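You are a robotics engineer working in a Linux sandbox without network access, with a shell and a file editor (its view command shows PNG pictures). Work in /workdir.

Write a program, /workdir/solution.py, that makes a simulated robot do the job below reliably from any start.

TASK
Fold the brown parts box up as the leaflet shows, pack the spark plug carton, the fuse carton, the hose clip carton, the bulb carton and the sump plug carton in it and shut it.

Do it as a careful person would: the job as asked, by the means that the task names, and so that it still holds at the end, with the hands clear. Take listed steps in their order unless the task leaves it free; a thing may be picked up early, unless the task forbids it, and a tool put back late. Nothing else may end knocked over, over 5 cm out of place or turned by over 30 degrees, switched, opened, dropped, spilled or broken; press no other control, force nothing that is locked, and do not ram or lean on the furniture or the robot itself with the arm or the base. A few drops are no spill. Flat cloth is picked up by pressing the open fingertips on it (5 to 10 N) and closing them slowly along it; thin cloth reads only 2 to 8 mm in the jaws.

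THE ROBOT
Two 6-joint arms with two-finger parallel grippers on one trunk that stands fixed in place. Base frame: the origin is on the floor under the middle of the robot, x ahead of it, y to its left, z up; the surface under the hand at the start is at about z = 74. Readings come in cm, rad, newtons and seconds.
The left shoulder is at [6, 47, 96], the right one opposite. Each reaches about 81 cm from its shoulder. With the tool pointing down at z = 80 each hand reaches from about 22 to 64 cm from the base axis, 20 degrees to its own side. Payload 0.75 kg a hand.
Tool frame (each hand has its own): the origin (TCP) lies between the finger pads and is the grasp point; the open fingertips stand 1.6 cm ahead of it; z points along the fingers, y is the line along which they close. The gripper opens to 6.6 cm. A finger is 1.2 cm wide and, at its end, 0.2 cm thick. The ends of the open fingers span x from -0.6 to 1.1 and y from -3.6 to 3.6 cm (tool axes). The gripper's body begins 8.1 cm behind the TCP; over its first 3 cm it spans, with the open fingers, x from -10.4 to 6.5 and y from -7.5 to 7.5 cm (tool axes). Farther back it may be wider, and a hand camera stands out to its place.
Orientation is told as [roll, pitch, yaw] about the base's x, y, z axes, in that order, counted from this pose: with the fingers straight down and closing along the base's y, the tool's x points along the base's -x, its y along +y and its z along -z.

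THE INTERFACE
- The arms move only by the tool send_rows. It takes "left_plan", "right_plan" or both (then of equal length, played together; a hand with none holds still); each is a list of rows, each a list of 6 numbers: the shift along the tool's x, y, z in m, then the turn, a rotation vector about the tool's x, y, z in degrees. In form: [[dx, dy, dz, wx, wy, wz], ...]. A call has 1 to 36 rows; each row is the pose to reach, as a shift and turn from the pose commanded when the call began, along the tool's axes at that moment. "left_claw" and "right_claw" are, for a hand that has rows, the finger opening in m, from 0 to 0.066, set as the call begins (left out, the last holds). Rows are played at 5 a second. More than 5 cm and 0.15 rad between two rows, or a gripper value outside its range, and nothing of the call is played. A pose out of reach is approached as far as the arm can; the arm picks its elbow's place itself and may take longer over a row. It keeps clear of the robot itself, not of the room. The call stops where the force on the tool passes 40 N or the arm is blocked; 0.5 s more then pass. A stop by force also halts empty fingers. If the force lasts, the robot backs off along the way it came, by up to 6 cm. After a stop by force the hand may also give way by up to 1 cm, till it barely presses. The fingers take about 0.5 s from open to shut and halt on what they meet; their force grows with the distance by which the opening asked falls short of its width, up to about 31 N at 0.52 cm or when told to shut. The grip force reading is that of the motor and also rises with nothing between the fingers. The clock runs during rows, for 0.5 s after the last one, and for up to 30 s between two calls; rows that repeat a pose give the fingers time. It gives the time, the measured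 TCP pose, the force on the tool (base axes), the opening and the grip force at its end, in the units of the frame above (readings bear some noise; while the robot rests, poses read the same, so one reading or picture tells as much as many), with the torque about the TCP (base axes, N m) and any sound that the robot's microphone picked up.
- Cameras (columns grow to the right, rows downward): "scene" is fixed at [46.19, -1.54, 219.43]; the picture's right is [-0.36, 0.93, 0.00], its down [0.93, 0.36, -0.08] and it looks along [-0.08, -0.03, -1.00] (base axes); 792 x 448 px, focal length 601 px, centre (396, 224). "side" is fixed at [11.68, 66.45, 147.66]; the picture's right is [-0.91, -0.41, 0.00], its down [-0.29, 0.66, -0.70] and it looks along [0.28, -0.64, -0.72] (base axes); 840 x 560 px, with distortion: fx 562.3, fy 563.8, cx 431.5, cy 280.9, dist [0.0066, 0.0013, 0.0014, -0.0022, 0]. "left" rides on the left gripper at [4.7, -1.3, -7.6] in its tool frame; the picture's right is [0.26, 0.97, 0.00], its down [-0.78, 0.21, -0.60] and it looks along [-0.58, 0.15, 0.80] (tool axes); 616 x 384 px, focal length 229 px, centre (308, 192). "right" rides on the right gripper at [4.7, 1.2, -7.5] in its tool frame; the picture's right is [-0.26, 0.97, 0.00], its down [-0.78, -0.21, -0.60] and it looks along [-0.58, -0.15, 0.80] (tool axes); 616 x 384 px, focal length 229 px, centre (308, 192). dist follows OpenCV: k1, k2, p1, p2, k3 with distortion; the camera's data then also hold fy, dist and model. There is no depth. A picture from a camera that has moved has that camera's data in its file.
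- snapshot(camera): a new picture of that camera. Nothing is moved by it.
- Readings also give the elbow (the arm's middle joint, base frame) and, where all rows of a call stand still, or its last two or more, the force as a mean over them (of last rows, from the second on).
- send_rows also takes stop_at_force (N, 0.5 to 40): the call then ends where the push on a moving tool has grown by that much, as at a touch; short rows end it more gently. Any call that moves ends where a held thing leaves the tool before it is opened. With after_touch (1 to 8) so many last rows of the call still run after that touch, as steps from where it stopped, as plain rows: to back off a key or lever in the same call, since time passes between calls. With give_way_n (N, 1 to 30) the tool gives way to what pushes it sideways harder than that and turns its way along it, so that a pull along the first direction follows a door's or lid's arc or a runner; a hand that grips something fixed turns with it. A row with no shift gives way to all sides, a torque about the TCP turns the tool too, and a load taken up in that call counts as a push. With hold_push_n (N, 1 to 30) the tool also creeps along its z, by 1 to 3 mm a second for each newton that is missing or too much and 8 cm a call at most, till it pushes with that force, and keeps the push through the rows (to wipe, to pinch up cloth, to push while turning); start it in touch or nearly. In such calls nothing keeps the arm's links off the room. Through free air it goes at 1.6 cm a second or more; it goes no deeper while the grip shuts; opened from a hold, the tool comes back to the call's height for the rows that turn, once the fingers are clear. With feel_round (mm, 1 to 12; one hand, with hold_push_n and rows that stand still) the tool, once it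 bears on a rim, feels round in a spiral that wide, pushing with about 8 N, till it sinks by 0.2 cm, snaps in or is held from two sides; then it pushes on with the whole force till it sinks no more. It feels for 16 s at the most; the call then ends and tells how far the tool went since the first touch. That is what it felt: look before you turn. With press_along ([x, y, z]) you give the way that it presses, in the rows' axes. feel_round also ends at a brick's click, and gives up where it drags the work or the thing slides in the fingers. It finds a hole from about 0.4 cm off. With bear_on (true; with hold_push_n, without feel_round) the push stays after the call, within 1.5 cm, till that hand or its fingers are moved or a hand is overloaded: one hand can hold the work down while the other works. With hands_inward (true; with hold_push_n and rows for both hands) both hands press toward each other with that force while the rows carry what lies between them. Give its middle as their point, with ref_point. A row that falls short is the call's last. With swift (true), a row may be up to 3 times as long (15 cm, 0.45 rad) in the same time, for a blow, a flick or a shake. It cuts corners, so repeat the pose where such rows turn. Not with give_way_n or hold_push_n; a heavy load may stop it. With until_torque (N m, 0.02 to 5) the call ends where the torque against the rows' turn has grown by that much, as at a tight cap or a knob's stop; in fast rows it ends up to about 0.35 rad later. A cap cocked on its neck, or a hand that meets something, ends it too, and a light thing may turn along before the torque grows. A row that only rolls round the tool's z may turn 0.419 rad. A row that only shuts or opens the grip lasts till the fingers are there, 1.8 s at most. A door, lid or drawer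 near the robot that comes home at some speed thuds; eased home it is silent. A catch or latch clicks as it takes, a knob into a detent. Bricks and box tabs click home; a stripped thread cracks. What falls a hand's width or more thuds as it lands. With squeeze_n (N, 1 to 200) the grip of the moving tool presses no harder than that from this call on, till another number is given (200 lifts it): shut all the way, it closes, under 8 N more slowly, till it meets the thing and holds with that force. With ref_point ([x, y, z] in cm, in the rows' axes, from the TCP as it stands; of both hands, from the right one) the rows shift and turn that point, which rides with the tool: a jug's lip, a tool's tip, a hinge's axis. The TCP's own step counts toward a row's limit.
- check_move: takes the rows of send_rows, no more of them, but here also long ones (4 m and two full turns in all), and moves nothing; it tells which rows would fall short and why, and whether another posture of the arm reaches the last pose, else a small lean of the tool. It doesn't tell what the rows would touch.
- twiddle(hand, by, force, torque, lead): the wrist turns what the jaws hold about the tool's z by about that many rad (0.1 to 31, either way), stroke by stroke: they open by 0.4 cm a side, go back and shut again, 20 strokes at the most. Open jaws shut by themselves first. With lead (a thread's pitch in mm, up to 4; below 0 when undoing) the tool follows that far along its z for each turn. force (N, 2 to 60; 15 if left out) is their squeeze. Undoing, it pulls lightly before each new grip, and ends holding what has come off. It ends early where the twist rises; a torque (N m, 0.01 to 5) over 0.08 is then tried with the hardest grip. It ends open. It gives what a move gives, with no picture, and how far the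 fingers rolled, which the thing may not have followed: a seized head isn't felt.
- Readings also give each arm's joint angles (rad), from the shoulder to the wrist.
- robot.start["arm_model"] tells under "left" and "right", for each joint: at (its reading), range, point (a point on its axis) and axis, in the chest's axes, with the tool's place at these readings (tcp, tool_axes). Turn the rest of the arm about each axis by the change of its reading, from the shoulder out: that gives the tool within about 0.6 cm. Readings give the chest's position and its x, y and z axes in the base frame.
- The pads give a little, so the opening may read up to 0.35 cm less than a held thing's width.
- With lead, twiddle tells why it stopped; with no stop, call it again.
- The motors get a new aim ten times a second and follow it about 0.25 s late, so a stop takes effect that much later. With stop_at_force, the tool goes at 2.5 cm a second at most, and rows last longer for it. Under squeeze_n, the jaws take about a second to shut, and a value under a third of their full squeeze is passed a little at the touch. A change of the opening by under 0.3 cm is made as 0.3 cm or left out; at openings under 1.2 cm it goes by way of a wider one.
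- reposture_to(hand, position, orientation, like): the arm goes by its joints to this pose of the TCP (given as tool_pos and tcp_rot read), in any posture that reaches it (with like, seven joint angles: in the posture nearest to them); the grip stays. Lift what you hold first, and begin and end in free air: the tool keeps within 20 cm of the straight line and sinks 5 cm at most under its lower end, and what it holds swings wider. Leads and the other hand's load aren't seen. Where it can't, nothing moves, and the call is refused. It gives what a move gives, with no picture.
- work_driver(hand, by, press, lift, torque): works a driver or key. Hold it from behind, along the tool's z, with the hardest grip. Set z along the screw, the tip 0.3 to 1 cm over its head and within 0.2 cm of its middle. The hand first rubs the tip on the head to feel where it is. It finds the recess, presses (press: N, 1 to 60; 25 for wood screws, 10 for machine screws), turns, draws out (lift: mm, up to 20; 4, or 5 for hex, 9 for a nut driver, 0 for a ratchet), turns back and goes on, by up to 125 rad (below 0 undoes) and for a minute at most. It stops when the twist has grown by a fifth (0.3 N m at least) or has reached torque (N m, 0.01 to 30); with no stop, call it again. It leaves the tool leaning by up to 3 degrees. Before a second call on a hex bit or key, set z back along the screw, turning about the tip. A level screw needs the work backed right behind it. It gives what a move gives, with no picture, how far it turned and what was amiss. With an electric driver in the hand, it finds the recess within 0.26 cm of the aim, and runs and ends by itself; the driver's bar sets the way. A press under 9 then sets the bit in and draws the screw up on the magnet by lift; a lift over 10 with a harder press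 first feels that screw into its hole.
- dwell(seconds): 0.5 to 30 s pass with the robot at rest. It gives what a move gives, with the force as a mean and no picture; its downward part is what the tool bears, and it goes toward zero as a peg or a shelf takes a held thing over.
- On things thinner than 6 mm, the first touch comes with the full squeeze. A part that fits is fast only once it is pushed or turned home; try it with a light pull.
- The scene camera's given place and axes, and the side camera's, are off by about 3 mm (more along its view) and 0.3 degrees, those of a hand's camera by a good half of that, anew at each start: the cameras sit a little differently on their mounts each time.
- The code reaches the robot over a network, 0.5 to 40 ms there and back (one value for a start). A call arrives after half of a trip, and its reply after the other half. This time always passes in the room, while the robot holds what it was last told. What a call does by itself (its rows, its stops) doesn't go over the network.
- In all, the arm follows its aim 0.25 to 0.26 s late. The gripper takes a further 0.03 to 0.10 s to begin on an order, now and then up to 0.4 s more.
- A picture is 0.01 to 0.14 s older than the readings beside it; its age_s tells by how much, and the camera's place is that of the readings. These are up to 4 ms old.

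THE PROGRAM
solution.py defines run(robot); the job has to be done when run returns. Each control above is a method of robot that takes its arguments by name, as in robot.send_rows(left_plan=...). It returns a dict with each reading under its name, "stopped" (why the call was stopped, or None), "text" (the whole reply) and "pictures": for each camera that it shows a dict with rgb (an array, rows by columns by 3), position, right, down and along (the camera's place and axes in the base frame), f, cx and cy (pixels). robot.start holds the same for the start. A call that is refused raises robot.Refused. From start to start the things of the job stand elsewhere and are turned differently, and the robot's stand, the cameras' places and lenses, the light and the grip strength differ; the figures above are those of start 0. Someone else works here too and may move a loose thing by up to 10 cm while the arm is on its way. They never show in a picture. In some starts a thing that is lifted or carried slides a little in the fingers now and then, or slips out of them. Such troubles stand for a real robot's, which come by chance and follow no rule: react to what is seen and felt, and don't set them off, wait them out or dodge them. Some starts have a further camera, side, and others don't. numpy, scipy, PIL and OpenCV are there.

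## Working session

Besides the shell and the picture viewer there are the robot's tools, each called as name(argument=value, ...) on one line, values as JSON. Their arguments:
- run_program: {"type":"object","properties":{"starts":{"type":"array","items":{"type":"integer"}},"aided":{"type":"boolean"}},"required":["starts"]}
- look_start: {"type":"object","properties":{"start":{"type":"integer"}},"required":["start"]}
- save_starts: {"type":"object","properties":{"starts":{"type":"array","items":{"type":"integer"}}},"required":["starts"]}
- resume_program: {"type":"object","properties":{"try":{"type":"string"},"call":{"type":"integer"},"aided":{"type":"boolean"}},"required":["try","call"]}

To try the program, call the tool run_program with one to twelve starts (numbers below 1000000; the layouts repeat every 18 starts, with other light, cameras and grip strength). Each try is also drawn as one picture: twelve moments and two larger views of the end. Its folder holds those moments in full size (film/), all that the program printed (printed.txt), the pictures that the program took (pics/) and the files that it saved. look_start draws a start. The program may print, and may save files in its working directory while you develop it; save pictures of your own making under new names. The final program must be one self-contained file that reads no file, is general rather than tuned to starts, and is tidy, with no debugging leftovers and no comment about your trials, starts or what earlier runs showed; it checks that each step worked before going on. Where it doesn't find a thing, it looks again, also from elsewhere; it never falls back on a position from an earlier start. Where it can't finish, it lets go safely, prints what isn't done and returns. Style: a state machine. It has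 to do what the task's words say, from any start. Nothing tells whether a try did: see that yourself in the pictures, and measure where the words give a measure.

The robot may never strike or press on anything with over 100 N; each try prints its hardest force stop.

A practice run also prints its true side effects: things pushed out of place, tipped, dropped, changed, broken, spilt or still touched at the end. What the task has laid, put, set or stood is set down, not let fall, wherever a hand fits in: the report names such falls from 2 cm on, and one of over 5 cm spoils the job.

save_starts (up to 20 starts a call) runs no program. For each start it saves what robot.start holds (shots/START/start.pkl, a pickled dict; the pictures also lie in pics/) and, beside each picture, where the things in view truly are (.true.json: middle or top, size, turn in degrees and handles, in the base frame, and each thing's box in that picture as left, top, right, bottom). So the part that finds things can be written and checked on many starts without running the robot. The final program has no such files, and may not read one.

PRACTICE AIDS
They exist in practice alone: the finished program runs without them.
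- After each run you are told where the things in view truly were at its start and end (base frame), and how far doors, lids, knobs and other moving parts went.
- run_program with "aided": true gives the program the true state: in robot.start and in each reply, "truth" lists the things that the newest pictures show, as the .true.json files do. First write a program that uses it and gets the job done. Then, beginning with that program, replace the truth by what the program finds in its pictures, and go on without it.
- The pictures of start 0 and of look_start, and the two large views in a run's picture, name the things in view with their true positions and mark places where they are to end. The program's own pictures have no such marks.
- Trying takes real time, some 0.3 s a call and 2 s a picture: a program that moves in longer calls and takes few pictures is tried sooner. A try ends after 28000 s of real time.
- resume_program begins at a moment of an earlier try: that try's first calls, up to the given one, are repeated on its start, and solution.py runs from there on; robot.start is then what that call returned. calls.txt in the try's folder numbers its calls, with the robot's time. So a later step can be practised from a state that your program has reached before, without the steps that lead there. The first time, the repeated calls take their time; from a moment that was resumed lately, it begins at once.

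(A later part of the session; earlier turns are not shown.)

```bash
cd /workdir; grep -v '^(\|fit' runs/051_start2/out.txt
```

```text
[329] pry 40.5 4.3 -179 0 flap=48 side+=90 side-=91 bear+=97 bear-=96 wing+=98 wing-=103
[332] pried  flap=20
[337] creased  flap=130
[340] off  flap=77
[355] pry 40.6 4.2 -179 0 front=90 top=92 inner=87 lid=12 flap=84
[358] pried  lid=-0 flap=77
[364] up 40.7 4.4 -178 0 back=91 lid=14
[367] off  back=44
[370] open  
[378] half 40.7 4.3 -178 0 back=91 lid=50
[383] nudge 41.1 4.8 -178 0 lid=46 flap=100
[385] closing 41.0 6.0 -175 0 lid=66 flap=117
[389] free 41.0 4.5 -176 0 lid=84 flap=95
[391] closing  lid=92 flap=88
[394] pressed 41.0 4.6 -176 0 
[397] off 40.9 4.7 -176 0 
[399] later  
real 232
```

```bash
cd /workdir; ls; ls dev; wc -l dev/*.py; cat dev/lib1.py
```

```text
dev
pics
runs
shots
solution.py
start0
__pycache__
coll.py
core.py
dry.py
grip.py
job.py
kin.py
lib0.py
lib1.py
mosaic.pkl
mosaic.py
ortho.py
ov0.png
ov1.png
overview.py
p1.py
parts.py
show.py
side0.png
t.py
t1.py
t2.py
t3.py
t4.py
t5.py
t6.py
t7.py
v.png
vis1.py
wrap.py
   25 dev/coll.py
  205 dev/core.py
   36 dev/dry.py
   20 dev/grip.py
  199 dev/job.py
   16 dev/kin.py
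   29 dev/lib0.py
   66 dev/lib1.py
   62 dev/mosaic.py
   18 dev/ortho.py
   17 dev/overview.py
   18 dev/p1.py
   15 dev/parts.py
   16 dev/show.py
    4 dev/t.py
   16 dev/t1.py
   10 dev/t2.py
   39 dev/t3.py
   13 dev/t4.py
   14 dev/t5.py
    9 dev/t6.py
   20 dev/t7.py
  117 dev/vis1.py
   10 dev/wrap.py
  994 total
import numpy as np, cv2, math, os, pickle, time, json
from scipy.spatial.transform import Rotation as Rot
np.set_printoptions(suppress=True,precision=2,linewidth=200)
R0=np.diag([-1.,1.,-1.])
HANDS=('left','right')
SH={'left':np.array([6,47,96.]),'right':np.array([6,-47,96.])}
LIM=np.array([[-3.054,3.054],[-1.815,1.222],[0.035,3.107],[-3.054,3.054],[-1.833,2.199],[-3.054,3.054]])
def rpy2R(r): return Rot.from_euler('xyz',r).as_matrix()@R0
def unit(v): v=np.array(v,float); return v/np.linalg.norm(v)
def rotv(v,deg): return Rot.from_rotvec(unit(v)*np.radians(deg)).as_matrix()
def Rz(a): c,s=math.cos(a),math.sin(a); return np.array([[c,-s,0],[s,c,0],[0,0,1]])
def Ry(a): c,s=math.cos(a),math.sin(a); return np.array([[c,0,s],[0,1,0],[-s,0,c]])
def Rx(a): c,s=math.cos(a),math.sin(a); return np.array([[1,0,0],[0,c,-s],[0,s,c]])
def frame(z,x=None,y=None):
    z=unit(z)
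    if x is not None: x=unit(np.array(x)-z*(z@x)); y=np.cross(z,x)
    else: y=unit(np.array(y)-z*(z@y)); x=np.cross(y,z)
    return np.column_stack([x,y,z])
def fk(h,q):
    g=-1 if h=='left' else 1
    R=Rz(g*q[0])@Ry(q[1]); e=SH[h]+R@[5.955,0,30]; R=R@Ry(q[2]); w=e+R@[0,0,30]
    R=R@Rz(g*q[3])@Ry(q[4])@Rz(g*q[5])
    return w+R[:,2]*19.97,R,e,w
def ik(h,p,R,near=None):
    g=-1 if h=='left' else 1
    w=np.array(p)-R[:,2]*19.97-SH[h]; a=math.atan2(w[1],w[0]); r=math.hypot(w[0],w[1]); d=np.linalg.norm(w)
    L1=math.hypot(5.955,30); o=math.atan2(5.955,30); c=(d*d-L1*L1-900)/(2*L1*30)
    if abs(c)>1: return None
    b=math.acos(c); q2=b+o; q1=math.atan2(r,w[2])-math.atan2(30*math.sin(b),L1+30*math.cos(b))-o
    M=(Rz(a)@Ry(q1+q2)).T@R
    q4=math.acos(np.clip(M[2,2],-1,1)); q3=math.atan2(M[1,2],M[0,2]); q5=math.atan2(M[2,1],-M[2,0])
    wrap=lambda x:(x+np.pi)%(2*np.pi)-np.pi
    c=[np.array([g*a,q1,q2,g*q3,q4,g*q5]),np.array([g*a,q1,q2,g*wrap(q3+np.pi),-q4,g*wrap(q5+np.pi)])]
    if near is None: return c[0]
    return min(c,key=lambda q:np.abs(q-near).sum())
def joints(r,h): return np.delete(np.array(r[h+'_joint angles']),2)
class Bot:
    def __init__(s,robot):
        s.r=robot; s.last=robot.start; s.log=[]
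        s.cmd={h:s.read(h) for h in HANDS}
    def read(s,h): return np.array(s.last[h+'_tool_pos']),rpy2R(s.last[h+'_tcp_rot'])
    def snap(s,cam,tag=''):
        r=s.r.snapshot(camera=cam)
        s.log.append(dict(tag=tag,cam=cam,pic=r['pictures'][cam],truth=r.get('truth'),state={k:v for k,v in s.last.items() if k not in('pictures','truth')}))
        pickle.dump(s.log,open('log.pkl','wb'))
        return r
    def go(s,goals,step=3.0,astep=0.12,claw=None,hold=0,**kw):
        n=1
        for h,(p,R) in goals.items():
            p0,Ra=s.cmd[h]
            n=max(n,math.ceil(np.linalg.norm(np.array(p)-p0)/step),math.ceil(Rot.from_matrix(Ra.T@R).magnitude()/astep))
        assert n+hold<=36
        a={}
        for h,(p,R) in goals.items():
            q=ik(h,p,R); assert q is not None,('reach',h,p)
            p0,Ra=s.cmd[h]; d=Ra.T@(np.array(p)-p0)/100; w=Rot.from_matrix(Ra.T@R).as_rotvec(degrees=True)
            a[h+'_plan']=[[float(x) for x in np.r_[d,w]*min(k,n)/n] for k in range(1,n+1+hold)]
            s.cmd[h]=(np.array(p,float),R)
        for h,c in (claw or {}).items(): a[h+'_claw']=c/100
        s.last=s.r.send_rows(**a,**kw)
        for h in goals:
            p,R=s.read(h)
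            print(h,'t',s.last['clock'],'cmd',s.cmd[h][0],'err',p-s.cmd[h][0],Rot.from_matrix(R@s.cmd[h][1].T).as_rotvec(degrees=True),'F',s.last[h+'_ft_force'],'gap',s.last[h+'_finger_gap'],s.last['stopped'])
        extra=[l for l in s.last['text'].split('\n') if not l.startswith(('left','right','chest','clock'))]
        if extra: print('   ',extra)
        return s.last
```

```bash
cd /workdir; cat dev/core.py; cat dev/wrap.py
```

```text
from vis1 import *
import sys,re
from scipy.optimize import least_squares
UP=np.array([0,0,1.])
def fmt(v,n=1): return ' '.join(f'{x:.{n}f}' for x in v)
def slerp(A,B,s): return A@Rot.from_rotvec(Rot.from_matrix(A.T@B).as_rotvec()*s).as_matrix()
def angle(A,B): return Rot.from_matrix(A.T@B).magnitude()
def jac(h,q,off=(.25,0,1.6)):
    g=-1 if h=='left' else 1
    p,R,e,w=fk(h,q); p=p+R@off; R1=Rz(g*q[0]); R3=R1@Ry(q[1]+q[2]); R4=R3@Rz(g*q[3])
    ax=np.array([g*UP,R1[:,1],R1[:,1],g*R3[:,2],R4[:,1],g*R[:,2]]); at=np.array([SH[h],SH[h],e,w,w,w])
    return np.cross(ax,p-at).T/100,ax,at
def weight(h,q):
    p,R,e,w=fk(h,q); _,ax,at=jac(h,q); G=np.zeros(6)
    for m,c,n in ((1.2,e,2),(.9,w,3),(.9,p-R[:,2]*12-R[:,0],6)): G[:n]+=m*.098*np.cross(ax[:n],c-at[:n])[:,2]
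    return G
SAG=np.array([0,.00185,.0015,.01,.0035,.0]); HY0=np.array([.0045,.002,.007,.003,.0025,.003]); HY1=np.array([0,.001,0,0,0,0])
KP=np.array([43,265,227,30,80,20.])
class Arm:
    def __init__(s,h,r):
        s.h=h; s.dq=np.zeros(6); s.t=np.zeros(3); s.w=np.zeros(3); s.gap=r[h+'_finger_gap']
        s.update(r); s.cmd=s.read; s.qc=s.q.copy(); s.qd=s.q.copy(); s.goal=s.pose; s.bias=np.zeros(6); s.dir=np.zeros(6); s.push=np.zeros(3)
    def update(s,r):
        s.read=(np.array(r[s.h+'_tool_pos']),rpy2R(r[s.h+'_tcp_rot'])); j=joints(r,s.h); q=ik(s.h,*s.read,near=j)
        s.q=j if q is None or np.abs(q-j).max()>.004 else (q+j)/2
        s.F=np.array(r[s.h+'_ft_force']); s.opening=r[s.h+'_finger_gap']
    def lag(s,q,d):
        G=weight(s.h,q); return SAG*G+d*(HY0+HY1*abs(G))
    def aim(s,q,push):
        s.dir=np.clip(s.dir+(q-s.qd)/.002,-1,1); s.qd=q
        return q+s.lag(q,s.dir)+s.bias+jac(s.h,q)[0].T@push/KP
    def true(s,q):
        p,R=fk(s.h,q+s.dq)[:2]; return p+R@s.t,R@Rot.from_rotvec(s.w).as_matrix()
    @property
    def pose(s): return s.true(s.q)
    def solve(s,p,R,near):
        R=R@Rot.from_rotvec(-s.w).as_matrix(); q=ik(s.h,p-R@s.t,R,near+s.dq)
        if q is None: raise Exception(f'reach {s.h} {p}')
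        q=q-s.dq
        if (q<LIM[:,0]).any() or (q>LIM[:,1]).any(): raise Exception(f'limit {s.h} {q}')
        return q
class Rig:
    def __init__(s,robot):
        s.r=robot; s.last=robot.start; s.log=[]; s.arm={h:Arm(h,s.last) for h in HANDS}; s.n=0
        s.c=np.zeros(3); s.B=np.eye(3); s.ang={}; s.told={}
    def snap(s,cam,tag='',say=True):
        r=s.r.snapshot(camera=cam); s.n+=1
        s.log.append(dict(tag=tag,cam=cam,pic=r['pictures'][cam],truth=r.get('truth'),state={k:v for k,v in s.last.items() if k not in('pictures','truth')},pose={h:s.arm[h].pose for h in HANDS},n=s.n))
        pickle.dump(s.log[-1],open('log.pkl','ab'))
        if r.get('truth') and say:
            b,ang,T=truth_box(r['truth']); s.ang.update(ang)
            w=b and f"{fmt(b['centre'][:2])} {b['yaw']:.0f} {b['tilt']}"; same=w==s.told.get('w'); s.told['w']=w
            print(f'[{s.n}] {tag}','' if same else w,' '.join(f'{k}={v:.0f}' for k,v in ang.items() if abs(v-s.told.get(k,0))>1.5)); s.told.update({k:v for k,v in ang.items() if abs(v-s.told.get(k,0))>1.5})
        return r
    def truth_pose(s,r):
        b,ang,T=truth_box(r['truth']); yaw=np.radians(b['yaw']); s.c=np.array([*b['centre'][:2],74.0]); s.B=Rz(yaw)
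        if 'brown parts box lid flap' in T and 'brown parts box inner wall' in T and max(map(abs,ang.values()))<1:
            d=np.array(T['brown parts box lid flap']['centre'])-T['brown parts box inner wall']['centre']; s.B=Rz(math.atan2(d[1],d[0])-np.pi/2)
    def sync(s):
        for h in HANDS:
            A=s.arm[h]; p=[27,42 if h=='left' else -42,104.]
            s.last=s.r.reposture_to(hand=h,position=p,orientation=[0,0,0]); s.n+=1
            A.update(s.last); A.cmd=(np.array(p),R0); A.qc=ik(h,*A.cmd,A.q); A.qd=A.q.copy(); A.goal=A.pose; print(A.read[0],A.qc-A.q)
    def resync(s,h):
        A=s.arm[h]; p0=A.read[0]; R=A.cmd[1]
        s.last=s.r.reposture_to(hand=h,position=[float(x) for x in A.cmd[0]],orientation=[float(x) for x in Rot.from_matrix(R@R0).as_euler('xyz')]); s.n+=1
        A.update(s.last); print('resync',h,A.read[0]-p0); s.keep()
    def play(s,Q,claw=None,say=True,push=None,learn=False,**kw):
        """Q: hand -> list of wanted joint vectors (reading space), one per row"""
        n=max(len(q) for q in Q.values()); Q={h:list(q)+[q[-1]]*(n-len(q)) for h,q in Q.items()}
        want=dict(Q); idx=[]; rows={h:[] for h in Q}; prev={h:s.arm[h].qc for h in Q}; q0={h:s.arm[h].q for h in Q}
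        for h in Q:
            A=s.arm[h]; f=s.B@np.array(push[h],float) if push and h in push else A.push
            Q[h]=[A.aim(q,A.push+(f-A.push)*min(1,(k+1)/min(n,3))) for k,q in enumerate(Q[h])]; A.push=f
        for k in range(n):
            m=1
            while True:
                P={h:[fk(h,prev[h]+(Q[h][k]-prev[h])*i/m)[:2] for i in range(m+1)] for h in Q}
                if all(np.linalg.norm(a[0]-b[0])<4.5 and angle(a[1],b[1])<.145 for p in P.values() for a,b in zip(p,p[1:])): break
                m+=1
            for h in Q: rows[h]+=[(prev[h]+(Q[h][k]-prev[h])*i/m,P[h][i]) for i in range(1,m+1)]; prev[h]=Q[h][k]
            idx+=[k]*m
        n=len(rows[next(iter(Q))])
        for k in range(0,n,36):
            a={}
            for h in Q:
                A=s.arm[h]; p0,Ra=A.cmd
                a[h+'_plan']=[[float(z) for z in np.r_[Ra.T@(p-p0)/100,Rot.from_matrix(Ra.T@R).as_rotvec(degrees=True)]] for q,(p,R) in rows[h][k:k+36]]
                A.qc,A.cmd=rows[h][k:k+36][-1]
                if claw and h in claw and k==0: a[h+'_claw']=claw[h]/100; A.gap=claw[h]
            s.last=s.r.send_rows(**a,**kw); s.n+=1
            for A in s.arm.values(): A.update(s.last)
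            extra=[l for l in s.last['text'].split('\n') if not l.startswith(('left','right','chest','clock','stops so'))]
            if extra: print('   !!',extra)
            if s.last['stopped']:
                rest={h:[A.qd] for h,A in s.arm.items() if h not in Q}
                for A in s.arm.values(): A.qd=A.q.copy(); A.qc=A.q+A.lag(A.q,0); A.cmd=fk(A.h,A.qc)[:2]
                if 'left the tool' in s.last['text']:
                    j=idx[k+int(re.search(r'in row (\d+)',s.last['text'])[1])-1]
                    return s.play({**rest,**{h:list(q[j:])+[q[-1]] for h,q in want.items()}},say=say,**kw)
                break
        for h in Q:
            A=s.arm[h]; p,R=A.pose; pc,Rc=A.true(A.qd)
            pickle.dump(dict(n=s.n,h=h,qc=A.qc,qd=A.qd,q=A.q,q0=q0[h],dir=A.dir,F=A.F,M=s.last[h+'_moment'],push=A.push),open('data.pkl','ab'))
            if learn:
                m=(abs(A.q-q0[h])>.004)&(abs(A.dir)>.9); A.bias[m]+=.8*(A.qd-A.q)[m]
            if say: print(f'({s.n}) {h[0]}',fmt(s.B.T@(p+R@[.25,0,1.6]-s.c)),'off',fmt(s.B.T@(p+R[:,2]*1.6-pc-Rc[:,2]*1.6),2),'F',fmt(s.B.T@A.F,0),f'g{A.opening:.1f}',flush=True)
        s.keep()
    def jgo(s,goals,hold=1,**kw):
        Q={}; n=1
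        for h,(p,R) in goals.items():
            A=s.arm[h]; Q[h]=A.solve(p,R,A.qd); A.goal=(p,R); P=[fk(h,A.qd+(Q[h]-A.qd)*i/8)[:2] for i in range(9)]
            n=max([n]+[math.ceil(8*max(np.linalg.norm(a[0]-b[0])/3.5,angle(a[1],b[1])/.125)) for a,b in zip(P,P[1:])])
        s.play({h:[s.arm[h].qd+(q-s.arm[h].qd)*min(1,i/n) for i in range(1,n+1+hold)] for h,q in Q.items()},**kw)
    def settle(s,hs,tol=.12,tries=3,**kw):
        for k in range(tries):
            bad=[h for h in hs if np.linalg.norm(s.arm[h].pose[0]-s.arm[h].goal[0])>tol]
            if not bad: return
            Q={}
            for h in bad:
                A=s.arm[h]; e=A.qd-A.q; same=e*A.dir>0; A.bias[same]+=e[same]; flip=~same&(abs(e)>.0012); A.bias[flip]+=e[flip]*.7; A.dir[flip]=np.sign(e[flip]); Q[h]=[A.qd]*2
            s.play(Q,**kw)
    def path(s,paths,step=1.0,astep=.1,hold=0,**kw):
        Q={}
        for h,P in paths.items():
            A=s.arm[h]; q=A.qd; Q[h]=[]; a=A.goal
            for b in P:
                m=max(1,math.ceil(np.linalg.norm(b[0]-a[0])/step),math.ceil(angle(a[1],b[1])/astep))
                for i in range(1,m+1):
                    q=A.solve(a[0]+(b[0]-a[0])*i/m,slerp(a[1],b[1],i/m),q); Q[h].append(q)
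                a=b
            A.goal=a; Q[h]+=Q[h][-1:]*hold
        s.play(Q,**kw)
    def tip(s,pt,R,y=0.,x=.25,z=1.6,h=None):
        if h: s.arm[h].pt=[x,y,z]
        Rw=s.B@R; return s.c+s.B@np.array(pt,float)-Rw@[x,y,z],Rw
    def park(s,hs=HANDS,**kw): s.jgo({h:(np.array([27,42 if h=='left' else -42,102.]),R0) for h in hs},**kw)
    def calibrate(s):
        for h,g in (('left',1),('right',-1)):
            A=s.arm[h]; obs=[]
            for d,tilt,side,roll in (((-3,10,15),.3,0,0),((2,8,10),.5,.4,70),((-6,6,10),.0,-.4,-70),((-3,2,10),.6,-.3,-20),((-4,14,11),.0,.3,30)):
                p=s.c+np.array(d)*[1,g,1]; out=unit(np.r_[(p-SH[h])[:2],0]); z=unit(-UP+out*tilt+np.cross(UP,out)*side*g)
                s.jgo({h:(p,frame(z,x=rotv(UP,roll*g)@-out))},say=False); v=View(s.snap(h,'cal',False)['pictures'][h]); p,R=A.read
                f=fit_cam(v,{},s.B.T@(v.p-s.c),s.B.T@v.R,s.B.T@(p-s.c),2,10)
                if f and f['n']>.5*f['tot']: obs.append((A.q,p,R,s.B@f['x'][:3],s.B@f['x'][3:]))
            def res(x):
                out=[]
                for q,p,R,dp,dr in obs:
                    a,b=fk(h,q+x[:6])[:2]; a=a+b@x[6:9]+x[12:15]; b=b@Rot.from_rotvec(x[9:12]).as_matrix()
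                    out.append(np.r_[a-p-dp,np.degrees(Rot.from_matrix(b@R.T).as_rotvec()-dr)])
                return np.r_[(np.array(out)/[.06,.06,.06,.25,.25,.25]).ravel(),x/np.r_[[.03]*6,[.5]*3,[.05]*3,[.05]*3]]
            x=least_squares(res,np.zeros(15)).x; A.dq=x[:6]; A.w=x[9:12]; A.t=x[6:9]
            print(h,len(obs),'rms %.2f'%np.sqrt((res(x)**2).mean()),np.degrees(x[:6]),x[6:9],np.degrees(x[9:12]),x[12:])
            s.park([h],say=False)
    def keep(s): pickle.dump((s.n,(s.arm,s.c,s.B,s.ang,s.n)),open('states.pkl','ab'))
    def resume(s,run,n):
        import glob
        f=open(glob.glob(f'/workdir/runs/{run:03d}_*/states.pkl')[0],'rb')
        while True:
            try: k,st=pickle.load(f)
            except EOFError: break
            if k<=n: s.arm,s.c,s.B,s.ang,_=st
        s.n=n
    def dwell(s,t):
        s.last=s.r.dwell(seconds=t); s.n+=1
        for A in s.arm.values(): A.update(s.last)
        s.keep()
    def follow(s,r):
        b,ang,T=truth_box(r['truth']); s.c=np.array([*b['centre'][:2],74.0]); y=np.radians(b['yaw'])
        if abs((y-math.atan2(s.B[1,0],s.B[0,0])+np.pi)%(2*np.pi)-np.pi)>.012: s.B=Rz(y)
        s.keep()
    def save(s,name):
        pickle.dump((s.arm,s.c,s.B,s.ang,s.n),open(f'{name}.state','wb')); print('== saved',name,'at call',s.n,flush=True)
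    def load(s,path):
        s.arm,s.c,s.B,s.ang,s.n=pickle.load(open(path,'rb'))
def lean(deg,toward,**kw):
    """tool pointing down with its body leaning toward a horizontal direction"""
    return frame(-UP*math.cos(math.radians(deg))-unit(toward)*math.sin(math.radians(deg)),**kw)
def loadlog(run):
    import glob
    f=open(glob.glob(f'/workdir/runs/{run:03d}_*/log.pkl')[0],'rb'); L=[]
    while True:
        try: L.append(pickle.load(f))
        except EOFError: return L
def cs(a): return math.cos(math.radians(a)),math.sin(math.radians(a))
def ear_axes(sg,s,e,end=-1):
    """u along the ear's hinge (up the side), v along the ear, n its inner normal"""
    (c,sn),(ce,se)=cs(s),cs(e); u=np.array([sg*c,0,sn]); m=np.array([-sg*sn,0,c]); y=np.array([0,end,0.])
    return np.array([sg*10.17,end*7.09,.15]),u,y*ce+m*se,m*ce-y*se
def ear_grip(g,sg,s,e,psi,flip=1,pin=(3.6,2.3)):
    o,u,v,n=ear_axes(sg,s,e); c,sn=cs(psi); R=frame(-(v*c+u*sn),x=flip*(u*c-v*sn))
    return g.tip(o+u*pin[0]+v*pin[1],R,z=.3)
def fold(g,h,pose,way,angles,f=0,fmax=15,tol=.25,step=.6,extra=None,say=True):
    """follow pose(a), learning the force along way(a)"""
    A=g.arm[h]; angles=list(angles); k=0; a0=angles.pop(0)
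    for a in angles+[angles[-1]]*4:
        t=way(a); g.path({h:[pose(b) for b in np.linspace(a0,a,2+int(abs(a-a0)/8))[1:]]},step=step,hold=int(a==a0),push={h:f*t+(0 if extra is None else extra)},say=say); a0=a
        tw=g.B@t; J=jac(h,A.q)[0]; c=100*tw@J@(J.T@tw/KP); p,R=A.pose; err=(A.goal[0]+A.goal[1][:,2]*1.6-p-R[:,2]*1.6)@tw
        if say: print(f'   a{a:.0f} f{f:.1f} e{err:.2f}')
        if a==angles[-1] and (abs(err)<tol or f>=fmax): break
        f=float(np.clip(f+np.clip(err/c,-3,3),-3,fmax))
    return f
def ear_pose(g,sg,s,lam=38,flip=1,pin=(3.6,2.4),back=0,off=0):
    c,sn=cs(lam); z=np.array([0,sn,-c]); e=math.degrees(math.atan(cs(s)[0]*c/sn)); o,u,v,n=ear_axes(sg,s,e)
    return g.tip(o+u*pin[0]+v*pin[1]-z*back-n*off,frame(z,y=-n*sg*flip),z=.3)
from job import *
import traceback
def practice(body):
    def run(robot):
        sys.stdout=open('out.txt','w',buffering=1); t0=time.time()
        try: body(robot)
        except SystemError as e: print('ABORT',e)
        except Exception: print(traceback.format_exc()[-700:])
        print('real %.0f'%(time.time()-t0))
    return run
```

```bash
cd /workdir; cat dev/job.py
```

```text
from core import *
X,Y=np.array([1.,0,0]),np.array([0,1.,0])
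def tilt(deg,toward):
    c,s=cs(deg); return -UP*c-unit(toward)*s
class Job(Rig):
    F,K='left','right'
    def at(s,pt,z,x,finger=None,gap=6.6,depth=1.6):
        """pose that brings a fingertip (the one on the side `finger`; else the point between them) to pt"""
        R=frame(s.B@z,x=s.B@np.array(x,float)); y=0 if finger is None else gap/2*np.sign(R[:,1]@(s.B@finger))
        return s.c+s.B@np.array(pt,float)-R@[.25,y,depth],R
    def up(s,h,dz,**kw): p,R=s.arm[h].goal; s.path({h:[(p+UP*dz,R)]},step=2.5,say=False,**kw)
    def back(s,h,d,**kw): p,R=s.arm[h].goal; s.path({h:[(p-R[:,2]*d,R)]},step=2.5,say=False,**kw)
    def relax(s,h,**kw): s.path({h:[s.arm[h].goal]},hold=2,push={h:[0,0,0]},say=False,**kw)
    def reach(s,h,pose,above,gap,**kw):
        A=s.arm[h]; A.bias[:]=0
        s.jgo({h:(pose[0]+UP*above,pose[1])},claw={h:gap},say=False,hold=0)
        s.path({h:[pose]},step=2,hold=1,learn=True,say=False); s.settle([h],say=False,**kw)
    def hold(s,h,x,y,force=22,lam=30,toward=None,xd=X,above=8,z=.3):
        zd=tilt(lam,(Y if h==s.K else -Y) if toward is None else toward)
        s.reach(h,s.at([x,y,z+1.2],zd,xd),above,0,tol=.3)
        s.path({h:[s.at([x,y,z+.25],zd,xd)]},hold=1,step=.3,say=False)
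        s.path({h:[s.at([x,y,z+.25],zd,xd)]},hold=2,push={h:[0,0,-force]})
    def unhold(s,h,dz=9): s.relax(h); s.up(h,dz)
    def look(s,h,tag=''):
        r=s.snap(h,tag)
        if not r or h not in HANDS: return
        A=s.arm[h]; v=View(r['pictures'][h]); (p0,Ra),(p,R)=A.read,A.pose; D=R@Ra.T; eye=p+D@(v.p-p0); Rc=D@v.R
        b=truth_box(r['truth'])[0]
        if b and np.linalg.norm(s.c[:2]-b['centre'][:2])>1: s.follow(r)
        f=fit_cam(v,s.ang,s.B.T@(eye-s.c),s.B.T@Rc,s.B.T@(eye-s.c),.5,2,ranges=(20,12,8,5,4,3))
        if not f: print('    no fit'); return
        e,Rb=f['cam']; M=Rc@Rb.T; c=eye-M@e; yaw=math.atan2(M[1,0],M[0,0])
        if np.linalg.norm(c-s.c)>.25: print('    fit',f['n'],f['tot'],'%.2f'%f['rms'],fmt(c,2),'%.1f'%np.degrees(yaw))
        if f['n']>60 and abs(c[2]-74)<.4: s.c=np.r_[c[:2],74]; s.B=Rz(yaw); s.keep()
    def drag(s,c,yaw,force=8):
        pts={s.F:np.array([0,-12,.55]),s.K:np.array([0,10,.55])}; R={}
        for h,pt in pts.items():
            out=unit((s.c+s.B@pt-SH[h])*[1,1,0]); R[h]=frame(tilt(22,-out),x=-out)
        T=lambda h,c,B,dz=0:(c+B@pts[h]+UP*dz-R[h]@[.25,0,1.6],R[h])
        s.jgo({h:T(h,s.c,s.B,8) for h in pts},claw={h:0 for h in pts},say=False,hold=0)
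        s.path({h:[T(h,s.c,s.B,1)] for h in pts},step=2,hold=1,learn=True,say=False)
        s.path({h:[T(h,s.c,s.B)] for h in pts},step=.3,hold=2,push={h:[0,0,-force] for h in pts})
        y0=math.atan2(s.B[1,0],s.B[0,0]); dy=(yaw-y0+np.pi)%(2*np.pi)-np.pi; c=np.array([*c,74.]); n=12
        P={h:[T(h,s.c+(c-s.c)*k/n,Rz(y0+dy*k/n)) for k in range(n+1)] for h in pts}
        s.path({h:P[h][1:] for h in pts},step=2,hold=1,push={h:s.B.T@(unit(P[h][-1][0]-P[h][-2][0])*.25-UP)*force for h in pts})
        s.c,s.B=c,Rz(yaw)
        s.path({h:[s.arm[h].goal] for h in pts},hold=2,push={h:[0,0,0] for h in pts})
        s.path({h:[T(h,s.c,s.B,12)] for h in pts},step=2.5,say=False)
    def need(s,name,lo,hi=999):
        if s.ang and not lo<=s.ang[name]<=hi: raise SystemError(f'{name} {s.ang[name]}')
    def pry(s,h,x,end,hinge,f=6,top=46,lam=12,gap=4.6,curl=0,dbg=False):
        A=s.arm[h]; d=np.sign(hinge-end); L=abs(hinge-end); z=tilt(lam,-d*Y); T=lambda y,hh:s.at([x,y,hh],z,X,-d*Y,gap)
        s.reach(h,T(end-d*.8,1.2),8,gap)
        s.path({h:[T(end-d*.5,.2)]},hold=1,step=.6,push={h:[0,0,-1]},say=False)
        s.path({h:[T(end,.2)]},hold=2,step=.3,push={h:[0,d*f,-1]},say=dbg)
        s.path({h:[T(end,.7)]},step=.08,push={h:[0,d*f,0]},say=False)
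        for a in (top/3,top*2/3,top):
            c,sn=cs(a); r=L*cs(curl*a/2)[0]; s.path({h:[T(hinge-d*r*c,.3+r*sn)]},step=.35,push={h:[0,d*f*c,-f*sn]},say=dbg)
            if dbg: s.snap(h,'pry')
        s.relax(h); s.path({h:[T(end-d*1.5,.3+r*sn)]},say=False)
    def lift_ear(s,sg,**k):
        s.pry(s.F,sg*12.6,-13.08,-7.09,**k); s.look(s.F,'ear'); s.need('fear'+'+-'[sg<0],10)
    def ear_pose(s,sg,a,lam=38,pin=(3.7,1.6),back=0):
        c,sn=cs(lam); z=tilt(lam,-Y); e=math.degrees(math.atan(cs(a)[0]*c/sn)); o,u,v,n=ear_axes(sg,a,e)
        return s.at(o+u*pin[0]+v*pin[1]-z*back,z,np.cross(n,z)*-1,depth=1.2)
    def raise_side(s,sg):
        F=s.F; z=tilt(38,-Y); P=lambda a,**k:s.ear_pose(sg,a,**k); T=lambda y,h:s.at([sg*13.87,y,h],z,X,-Y,4.6)
        s.path({F:[T(-15,3),T(-14.2,.9)]},claw={F:4.6},hold=1,learn=True,say=False)
        s.path({F:[T(-12,.8),T(-10.9,.9)]},step=.5)
        s.path({F:[P(0,back=1.3)]},claw={F:1.6},step=.4,hold=1,say=False)
        s.path({F:[P(0)]},step=.4,hold=1,say=False); s.path({F:[P(0)]},claw={F:0},hold=3)
        way=lambda a:unit(s.B.T@(P(a+1)[0]-P(a-1)[0]))
        for a0,a,f in ((0,15,3),(15,35,4.5),(35,60,4.5),(60,85,3),(85,108,1)):
            s.path({F:[P(b) for b in np.linspace(a0,a,5)[1:]]},step=.5,push={F:f*way(a)},say=False)
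        s.dwell(4); s.look(F,'raised'); s.need('side'+'+-'[sg<0],90)
        s.relax(F); s.path({F:[P(90)]},claw={F:6.6},hold=1,say=False)
    def crease_side(s,sg,top=150):
        F=s.F; z=tilt(38,-Y); xd=s.B.T@s.arm[F].goal[1][:,0]; u=3.9
        def T(a): c,sn=cs(a); return s.at([sg*(10.17+u*c+.15*sn),-2.5,.5+u*sn-.15*c],z,xd,sg*X)
        way=lambda a:np.array([-sg*cs(a)[1],0,cs(a)[0]])
        s.path({F:[s.at([sg*13.8,-2.5,3.6],z,xd,sg*X)]},say=False)
        s.path({F:[T(90)]},step=.6,push={F:way(90)*2})
        for a0,a,f in ((90,125,3),(125,top,10)): s.path({F:[T(b) for b in np.linspace(a0,a,4)[1:]]},step=.5,hold=1,push={F:way(a)*f},say=False)
        s.dwell(9); s.snap(F,'creased')
        s.path({F:[T(top-10)]},push={F:[0,0,0]},say=False)
        s.path({F:[T(a) for a in np.arange(top-20,65,-10)]},say=False); s.snap(F,'sprung')
        s.up(F,8); s.look(F,'off')
    def turn_ear(s,h,sg,end,flip,first=-12,top=151):
        def E(e,z=3.3,v=4.7):
            c,sn=cs(e); d=np.array([-sg*sn,end*c,0]); return s.at(np.array([sg*10.17,end*7.09,z])+d*v,-UP,d*flip)
        s.reach(h,E(first),6,5.5,tol=.2); s.path({h:[E(first)]},claw={h:0},hold=4)
        s.path({h:[E(e) for e in np.r_[first+10:top:10,top]]},step=.8,astep=.11,hold=1); s.dwell(9); s.snap(h,'creased')
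        s.path({h:[E(e) for e in np.r_[top-10:90:-10,88]]},step=.8,astep=.11,hold=1,say=False); s.path({h:[E(88)]},claw={h:2},hold=2,say=False); s.up(h,7); s.look(h,'off')
    def chain(s,x,c,u=3.,n=-.15):
        d=lambda a:np.array([0,-cs(a)[0],cs(a)[1]]); a=np.cumsum(c)
        return np.array([x,-7.42,.15])+5.3*d(a[0])+.68*d(a[1])+u*d(a[2])+n*d(a[2]+90)
    def G(s,c,back=0,x=5.6): return s.at(s.chain(x,c,2.9+back,0),tilt(90-sum(c),-Y),X,depth=1.2)
    def via(s,a,b,n=3): return [s.G(np.array(a)+(np.array(b)-a)*k/n) for k in range(1,n+1)]
    def raise_front(s,x=5.6):
        F=s.F; z=tilt(45,-Y); T=lambda p:s.at(p,z,X,-Y,4.6); G=s.G
        s.jgo({F:T([x,-20.5,4])},claw={F:4.6},say=False); s.path({F:[T([x,-19.5,.9])]},hold=1,learn=True,say=False)
        s.path({F:[T([x,-17.6,.8]),T(s.chain(x,(14,5,5),3.7))]},step=.5,push={F:[0,1.5,0]},say=False); c=(32,7,6)
        s.path({F:[G(c,1.2)]},claw={F:1.6},step=.5,hold=1,say=False)
        s.path({F:[G(c)]},step=.4,hold=1,push={F:[0,0,0]},say=False); s.path({F:[G(c)]},claw={F:0},hold=3,say=False)
        s.path({F:s.via(c,(87,6,5),5)},step=.7,push={F:[0,2,0]}); s.dwell(4); s.snap(F,'up')
    def crease_inner(s,over=(27,10,83)):
        F=s.F; via=s.via; G=s.G
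        s.path({F:via((87,6,5),(55,8,35))+via((55,8,35),over)},step=.4,push={F:[0,0,-2]}); s.dwell(5); s.snap(F,'over')
        c=(42,6,47); s.path({F:via(over,c)},push={F:[0,0,0]},say=False); s.path({F:[G(c,1),G(c,5)]},claw={F:4},step=1,say=False); s.look(F,'off')
    def W(s,c,out=0,dz=0,u=3.,x=5.6,first=(86,14,56),low=2.7):
        e=c if c[0]>=first[0] else first; co,sn=cs(e[0]); slack=.15
        d=s.chain(x,e,u)-[x,-7.42-low*co-slack*sn,.15+low*sn]; gap=np.linalg.norm(d); lam=max(0,math.degrees(math.atan2(d[2],d[1])))
        return s.at(s.chain(x,c,u)-Y*out+UP*dz,tilt(min(lam,60),-Y),X,Y,gap),gap
    def roll_front(s):
        F=s.F; T=s.W
        c=(42,6,47); P,gap=T(c,3); s.path({F:[T(c,7,6)[0],T(c,6,1)[0],P]},claw={F:gap},step=2,hold=1,say=False)
        s.path({F:[T(c)[0] for c in (c,(58,8,49),(72,11,52),(86,14,56))]},step=.7,push={F:[0,1.5,-2]}); s.snap(F,'up')
        for c in ((88,15,70),(88,16,85),(88,18,100),(88,22,115),(88,35,120),(88,48,120),(89,60,119)):
            P,gap=T(c); s.path({F:[P]},claw={F:gap},step=.5,astep=.06,hold=1,push={F:[0,0,-3 if c[2]<110 else 0]}); s.snap(F,'curl')
            if s.arm[F].F[2]>22: raise SystemError('jam')
    def clamp(s,lean=22,kx=-3.3,x=5.4):
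        F,K=s.F,s.K; T=lambda a,z:s.at([x,-7.05,z],tilt(a,X),X)
        s.path({F:[T(0,2.6),T(lean,1.9)]},claw={F:1.6},hold=1,push={F:[0,0,0]},say=False)
        s.path({F:[T(lean,1.9)]},claw={F:0},hold=4); s.snap(F,'shut')
        s.relax(K); P=lambda y,z:s.at([kx,y,z],tilt(40,Y),X)
        s.path({K:[s.at([0,2.5,1.5],tilt(30,Y),X),P(0,1.5),P(-5,1.1)]},step=1.5,hold=1,learn=True,say=False)
        s.path({K:[P(-6.4,.75)]},step=.3,hold=2,push={K:[0,-4,0]})
        s.path({K:[P(-6.4,.5)]},step=.3,hold=2,push={K:[0,-5,-14]}); s.snap(F,'held')
        s.path({F:[T(lean,1.9)]},claw={F:2.2},hold=2,say=False); s.back(F,7); s.snap(F,'free')
    def seat(s,x=4.5):
        F=s.F; P=lambda y,z:s.at([x,y,z],tilt(52,-Y),X)
        s.path({F:[P(-7.5,8),P(-6,7)]},claw={F:0},step=2,hold=1,learn=True,say=False)
        s.path({F:[P(-6,5.7)]},step=.3,hold=1,push={F:[0,0,-5]}); s.snap(F,'touch')
        for f in (14,24): s.path({F:[P(-6,5.55)]},hold=3,push={F:[0,0,-f]}); s.snap(F,'press')
        s.dwell(8); s.snap(F,'press'); s.relax(F); s.path({F:[P(-7,8),P(-9,10)]},step=2,say=False); s.snap(F,'off')
        s.relax(s.K); s.back(s.K,6); s.look(F,'off')
    def sweep_ear(s,sg,top=156):
        K=s.K
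        def T(a,out=0):
            c,sn=cs(a); d=np.array([-sg*sn,c,0]); n=np.array([-sg*c,-sn,0])
            return s.at(np.array([sg*10.17,7.09,2.2])+d*4.6-n*(.7+out),tilt(35,Y-sg*.4*X),X)
        s.reach(K,T(-30,1.3),7,0,tol=.4); c,sn=cs(top)
        s.path({K:[T(a) for a in np.r_[-25:top:15,top]]},step=1,hold=1,push={K:[-sg*c,-sn,0]}); s.dwell(9); s.snap(s.F,'creased')
        s.path({K:[T(a) for a in np.arange(top-10,55,-15)]},push={K:[0,0,0]},say=False); s.up(K,8); s.look(K,'off')
    def fold_over(s,at,o,L,top,xd,f,side=0,dy=0,lam1=30,gap=6.4,lift=42,low=0,f2=4,down=70):
        F,K=s.F,s.K; A=s.arm[K]; z0=0; held=s.arm[F].goal
        def T(r,z,lam=7,side=0,dy=0):
            return s.at(np.r_[at,z+z0]+o*r+Y*dy,-unit(UP+o*math.tan(math.radians(lam))+Y*math.tan(math.radians(side))),xd,o,gap)
        d=s.B.T@(held[0]+held[1][:,2]*1.6-s.c)-np.r_[at,0]-o*L; d[2]=0; skew=0
        def press(P,a,f,lift=0,**k):
            c,sn=cs(a); v=(skew-o*c-UP*sn)*f+(UP*c-o*sn)*lift
            s.path({K:P,F:[held]},push={K:v,F:-v*[.6,.6,0]-UP*27},**k)
        if o[0]<0: s.jgo({K:s.at([0,26,8],tilt(20,Y),xd)},say=False,hold=0)
        s.reach(K,T(L+.9,1.2),6,gap)
        s.path({K:[T(L+.7,0)]},hold=2,step=.5,push={K:[0,0,-2]},say=False)
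        z0=A.pose[0][2]-T(L+.7,0)[0][2]
        s.path({K:[T(L+.1,low-.1)]},hold=1,step=.3,push={K:-o*3-UP*2},say=False)
        press([T(L,low-.1)],0,f,-2,hold=2)
        for a0,a,st in ((0,10,.16),(10,22,.16),(22,lift,.4)): press([T(L*cs(b)[0],L*cs(b)[1]) for b in ((a0+a)/2,a)],a*.8,f*(1-a0/90),2,step=st,hold=3*(a==lift),say=False)
        s.snap(K,'pry')
        c,sn=cs(lift); press([T(L*c+.3,L*sn)],0,0,hold=1,say=False); s.path({K:[T(L+.5,L*sn),T(L+.5,.3)]},step=1.5,say=False); s.look(K,'pried')
        def P(a):
            c,sn=cs(a); r=L-np.interp(L,(5,19),(1.1,2)); k=np.interp(a,(60,110),(0,1))
            return T(r*c+.15*sn,r*sn+.15*(1-c),np.interp(a,(90,160),(7,lam1)),side*k,dy*k)
        way=lambda a:-o*cs(a)[1]+UP*cs(a)[0]
        s.path({K:[T(L-.3,.25),P(24/L*4.5),P(40/L*4.5),P(35),P(60)][::1] if L>5 else [T(L-.3,.25),P(24),P(40),P(60)]},step=L/9,push={K:-o*min(f2,3)},say=False)
        for a0,a in ((60,top-45),(top-45,top)):
            if a>a0: s.path({K:[P(b) for b in np.linspace(max(a0,60),a,4)[1:]]},step=L/7,push={K:way(a)*f2},hold=int(a==top),say=a==top)
        s.dwell(9); s.snap(K,'creased')
        s.path({K:[P(a) for a in np.arange(top-15,down,-15)]},push={K:[0,0,0]},step=L/5,say=False); s.up(K,6); s.look(K,'off')
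    def Lid(s,b,a=0,d=10.5,out=0):
        u=lambda a:np.array([0,*cs(a)]); p=np.array([0,7.42,.15])+5.27*u(b)+d*u(a+b)+(.15+out)*u(a+b-90)
        return s.at(p,tilt(np.interp(a+b,(10,40,120,180),(35,45,45,25)),Y),X)
    def lift_lid(s):
        F,K=s.F,s.K; T=s.Lid; way=lambda a:np.array([0,*cs(a+90)])
        def G(b,back=0):
            u=lambda a:np.array([0,*cs(a)]); a=103+b*.6
            return s.at(np.array([0,7.42,.15])+19.07*u(b)+(2.4+back)*u(a),-u(a),X,depth=1.2)
        s.reach(K,G(0,1),5,4,tol=.3); s.path({K:[G(0)]},say=False); s.path({K:[G(0)]},claw={K:0},hold=3)
        s.path({K:[G(b) for b in (9,18,27,37)]},step=1.2,hold=1,push={K:UP}); s.dwell(4); s.snap(F,'pry')
        s.path({K:[G(24),G(11)]},step=1.5,push={K:[0,0,0]},say=False); s.path({K:[G(11),G(11,5)]},claw={K:4},step=1.5,say=False); s.snap(F,'pried')
        s.jgo({K:T(22,0,22)},claw={K:0},say=False,hold=0); s.path({K:[T(4,0,16.5)]},step=2.5,learn=True,say=False); s.path({K:[T(1,0,15.5)]},hold=1,say=False)
        s.path({K:[T(1.3,0,13.4),T(10,0,11.5)]+[T(b) for b in (20,35,50,65,80,90)]+[T(90,14)]},step=1.2,hold=1,push={K:way(90)}); s.dwell(9); s.snap(F,'up')
        s.path({K:[T(b) for b in (85,70,55,40)]+[T(25,0,17)]},step=2,push={K:[0,0,0]},say=False); s.up(K,10); s.snap(F,'off')
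    def shut(s):
        F,K=s.F,s.K; P=lambda y,z:s.at([0,y,z],tilt(52,-Y),X); T=s.Lid; way=lambda a:np.array([0,*cs(a+90)])
        s.reach(F,P(-6,7),4,0,tol=.4); s.path({F:[P(-6,5.6)]},step=.3,hold=2,push={F:[0,0,-16]})
        s.reach(K,T(18,0,17),8,0,tol=.5)
        s.path({K:[T(b) for b in (25,40,55,70,80,88)]},step=1.5,push={K:way(90)},say=False)
        s.path({K:[T(90,a) for a in (10,20,30,40,50)]},step=1,push={K:-UP*2},say=False); s.snap(F,'half')
        u=lambda a:np.array([0,*cs(a)])
        def N(a,f,r=3): return s.at(np.array([0,7.42,5.42])+13.8*u(90+a)+r*u(90+a+f)+.3*u(a+f),tilt(58,-Y),X)
        s.relax(F); s.back(F,3); s.path({F:[N(50,50)]},step=2,say=False)
        s.path({F:[N(50,84),N(50,106)]},step=.6,push={F:Y}); s.snap(F,'nudge')
        s.path({K:[T(90,a) for a in (58,66,74)],F:[N(58,108),N(66,108,2.7),N(74,108,2.3)]},step=.5,hold=1,push={K:-UP*2.5}); s.snap(F,'closing')
        s.path({K:[T(90,80)]},step=.4,hold=1,say=False); s.relax(F); s.back(F,3.5); s.snap(F,'free')
        s.path({K:[T(90,90)]},step=.4,hold=1); s.snap(F,'closing')
        s.path({K:[T(90,90)]},hold=3,push={K:[0,-1,-7]}); s.dwell(9); s.snap(F,'pressed')
        s.relax(K); s.path({K:[T(90,90,out=12)]},step=1,hold=2,say=False); s.snap(F,'off'); s.dwell(30); s.snap(K,'later')
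```

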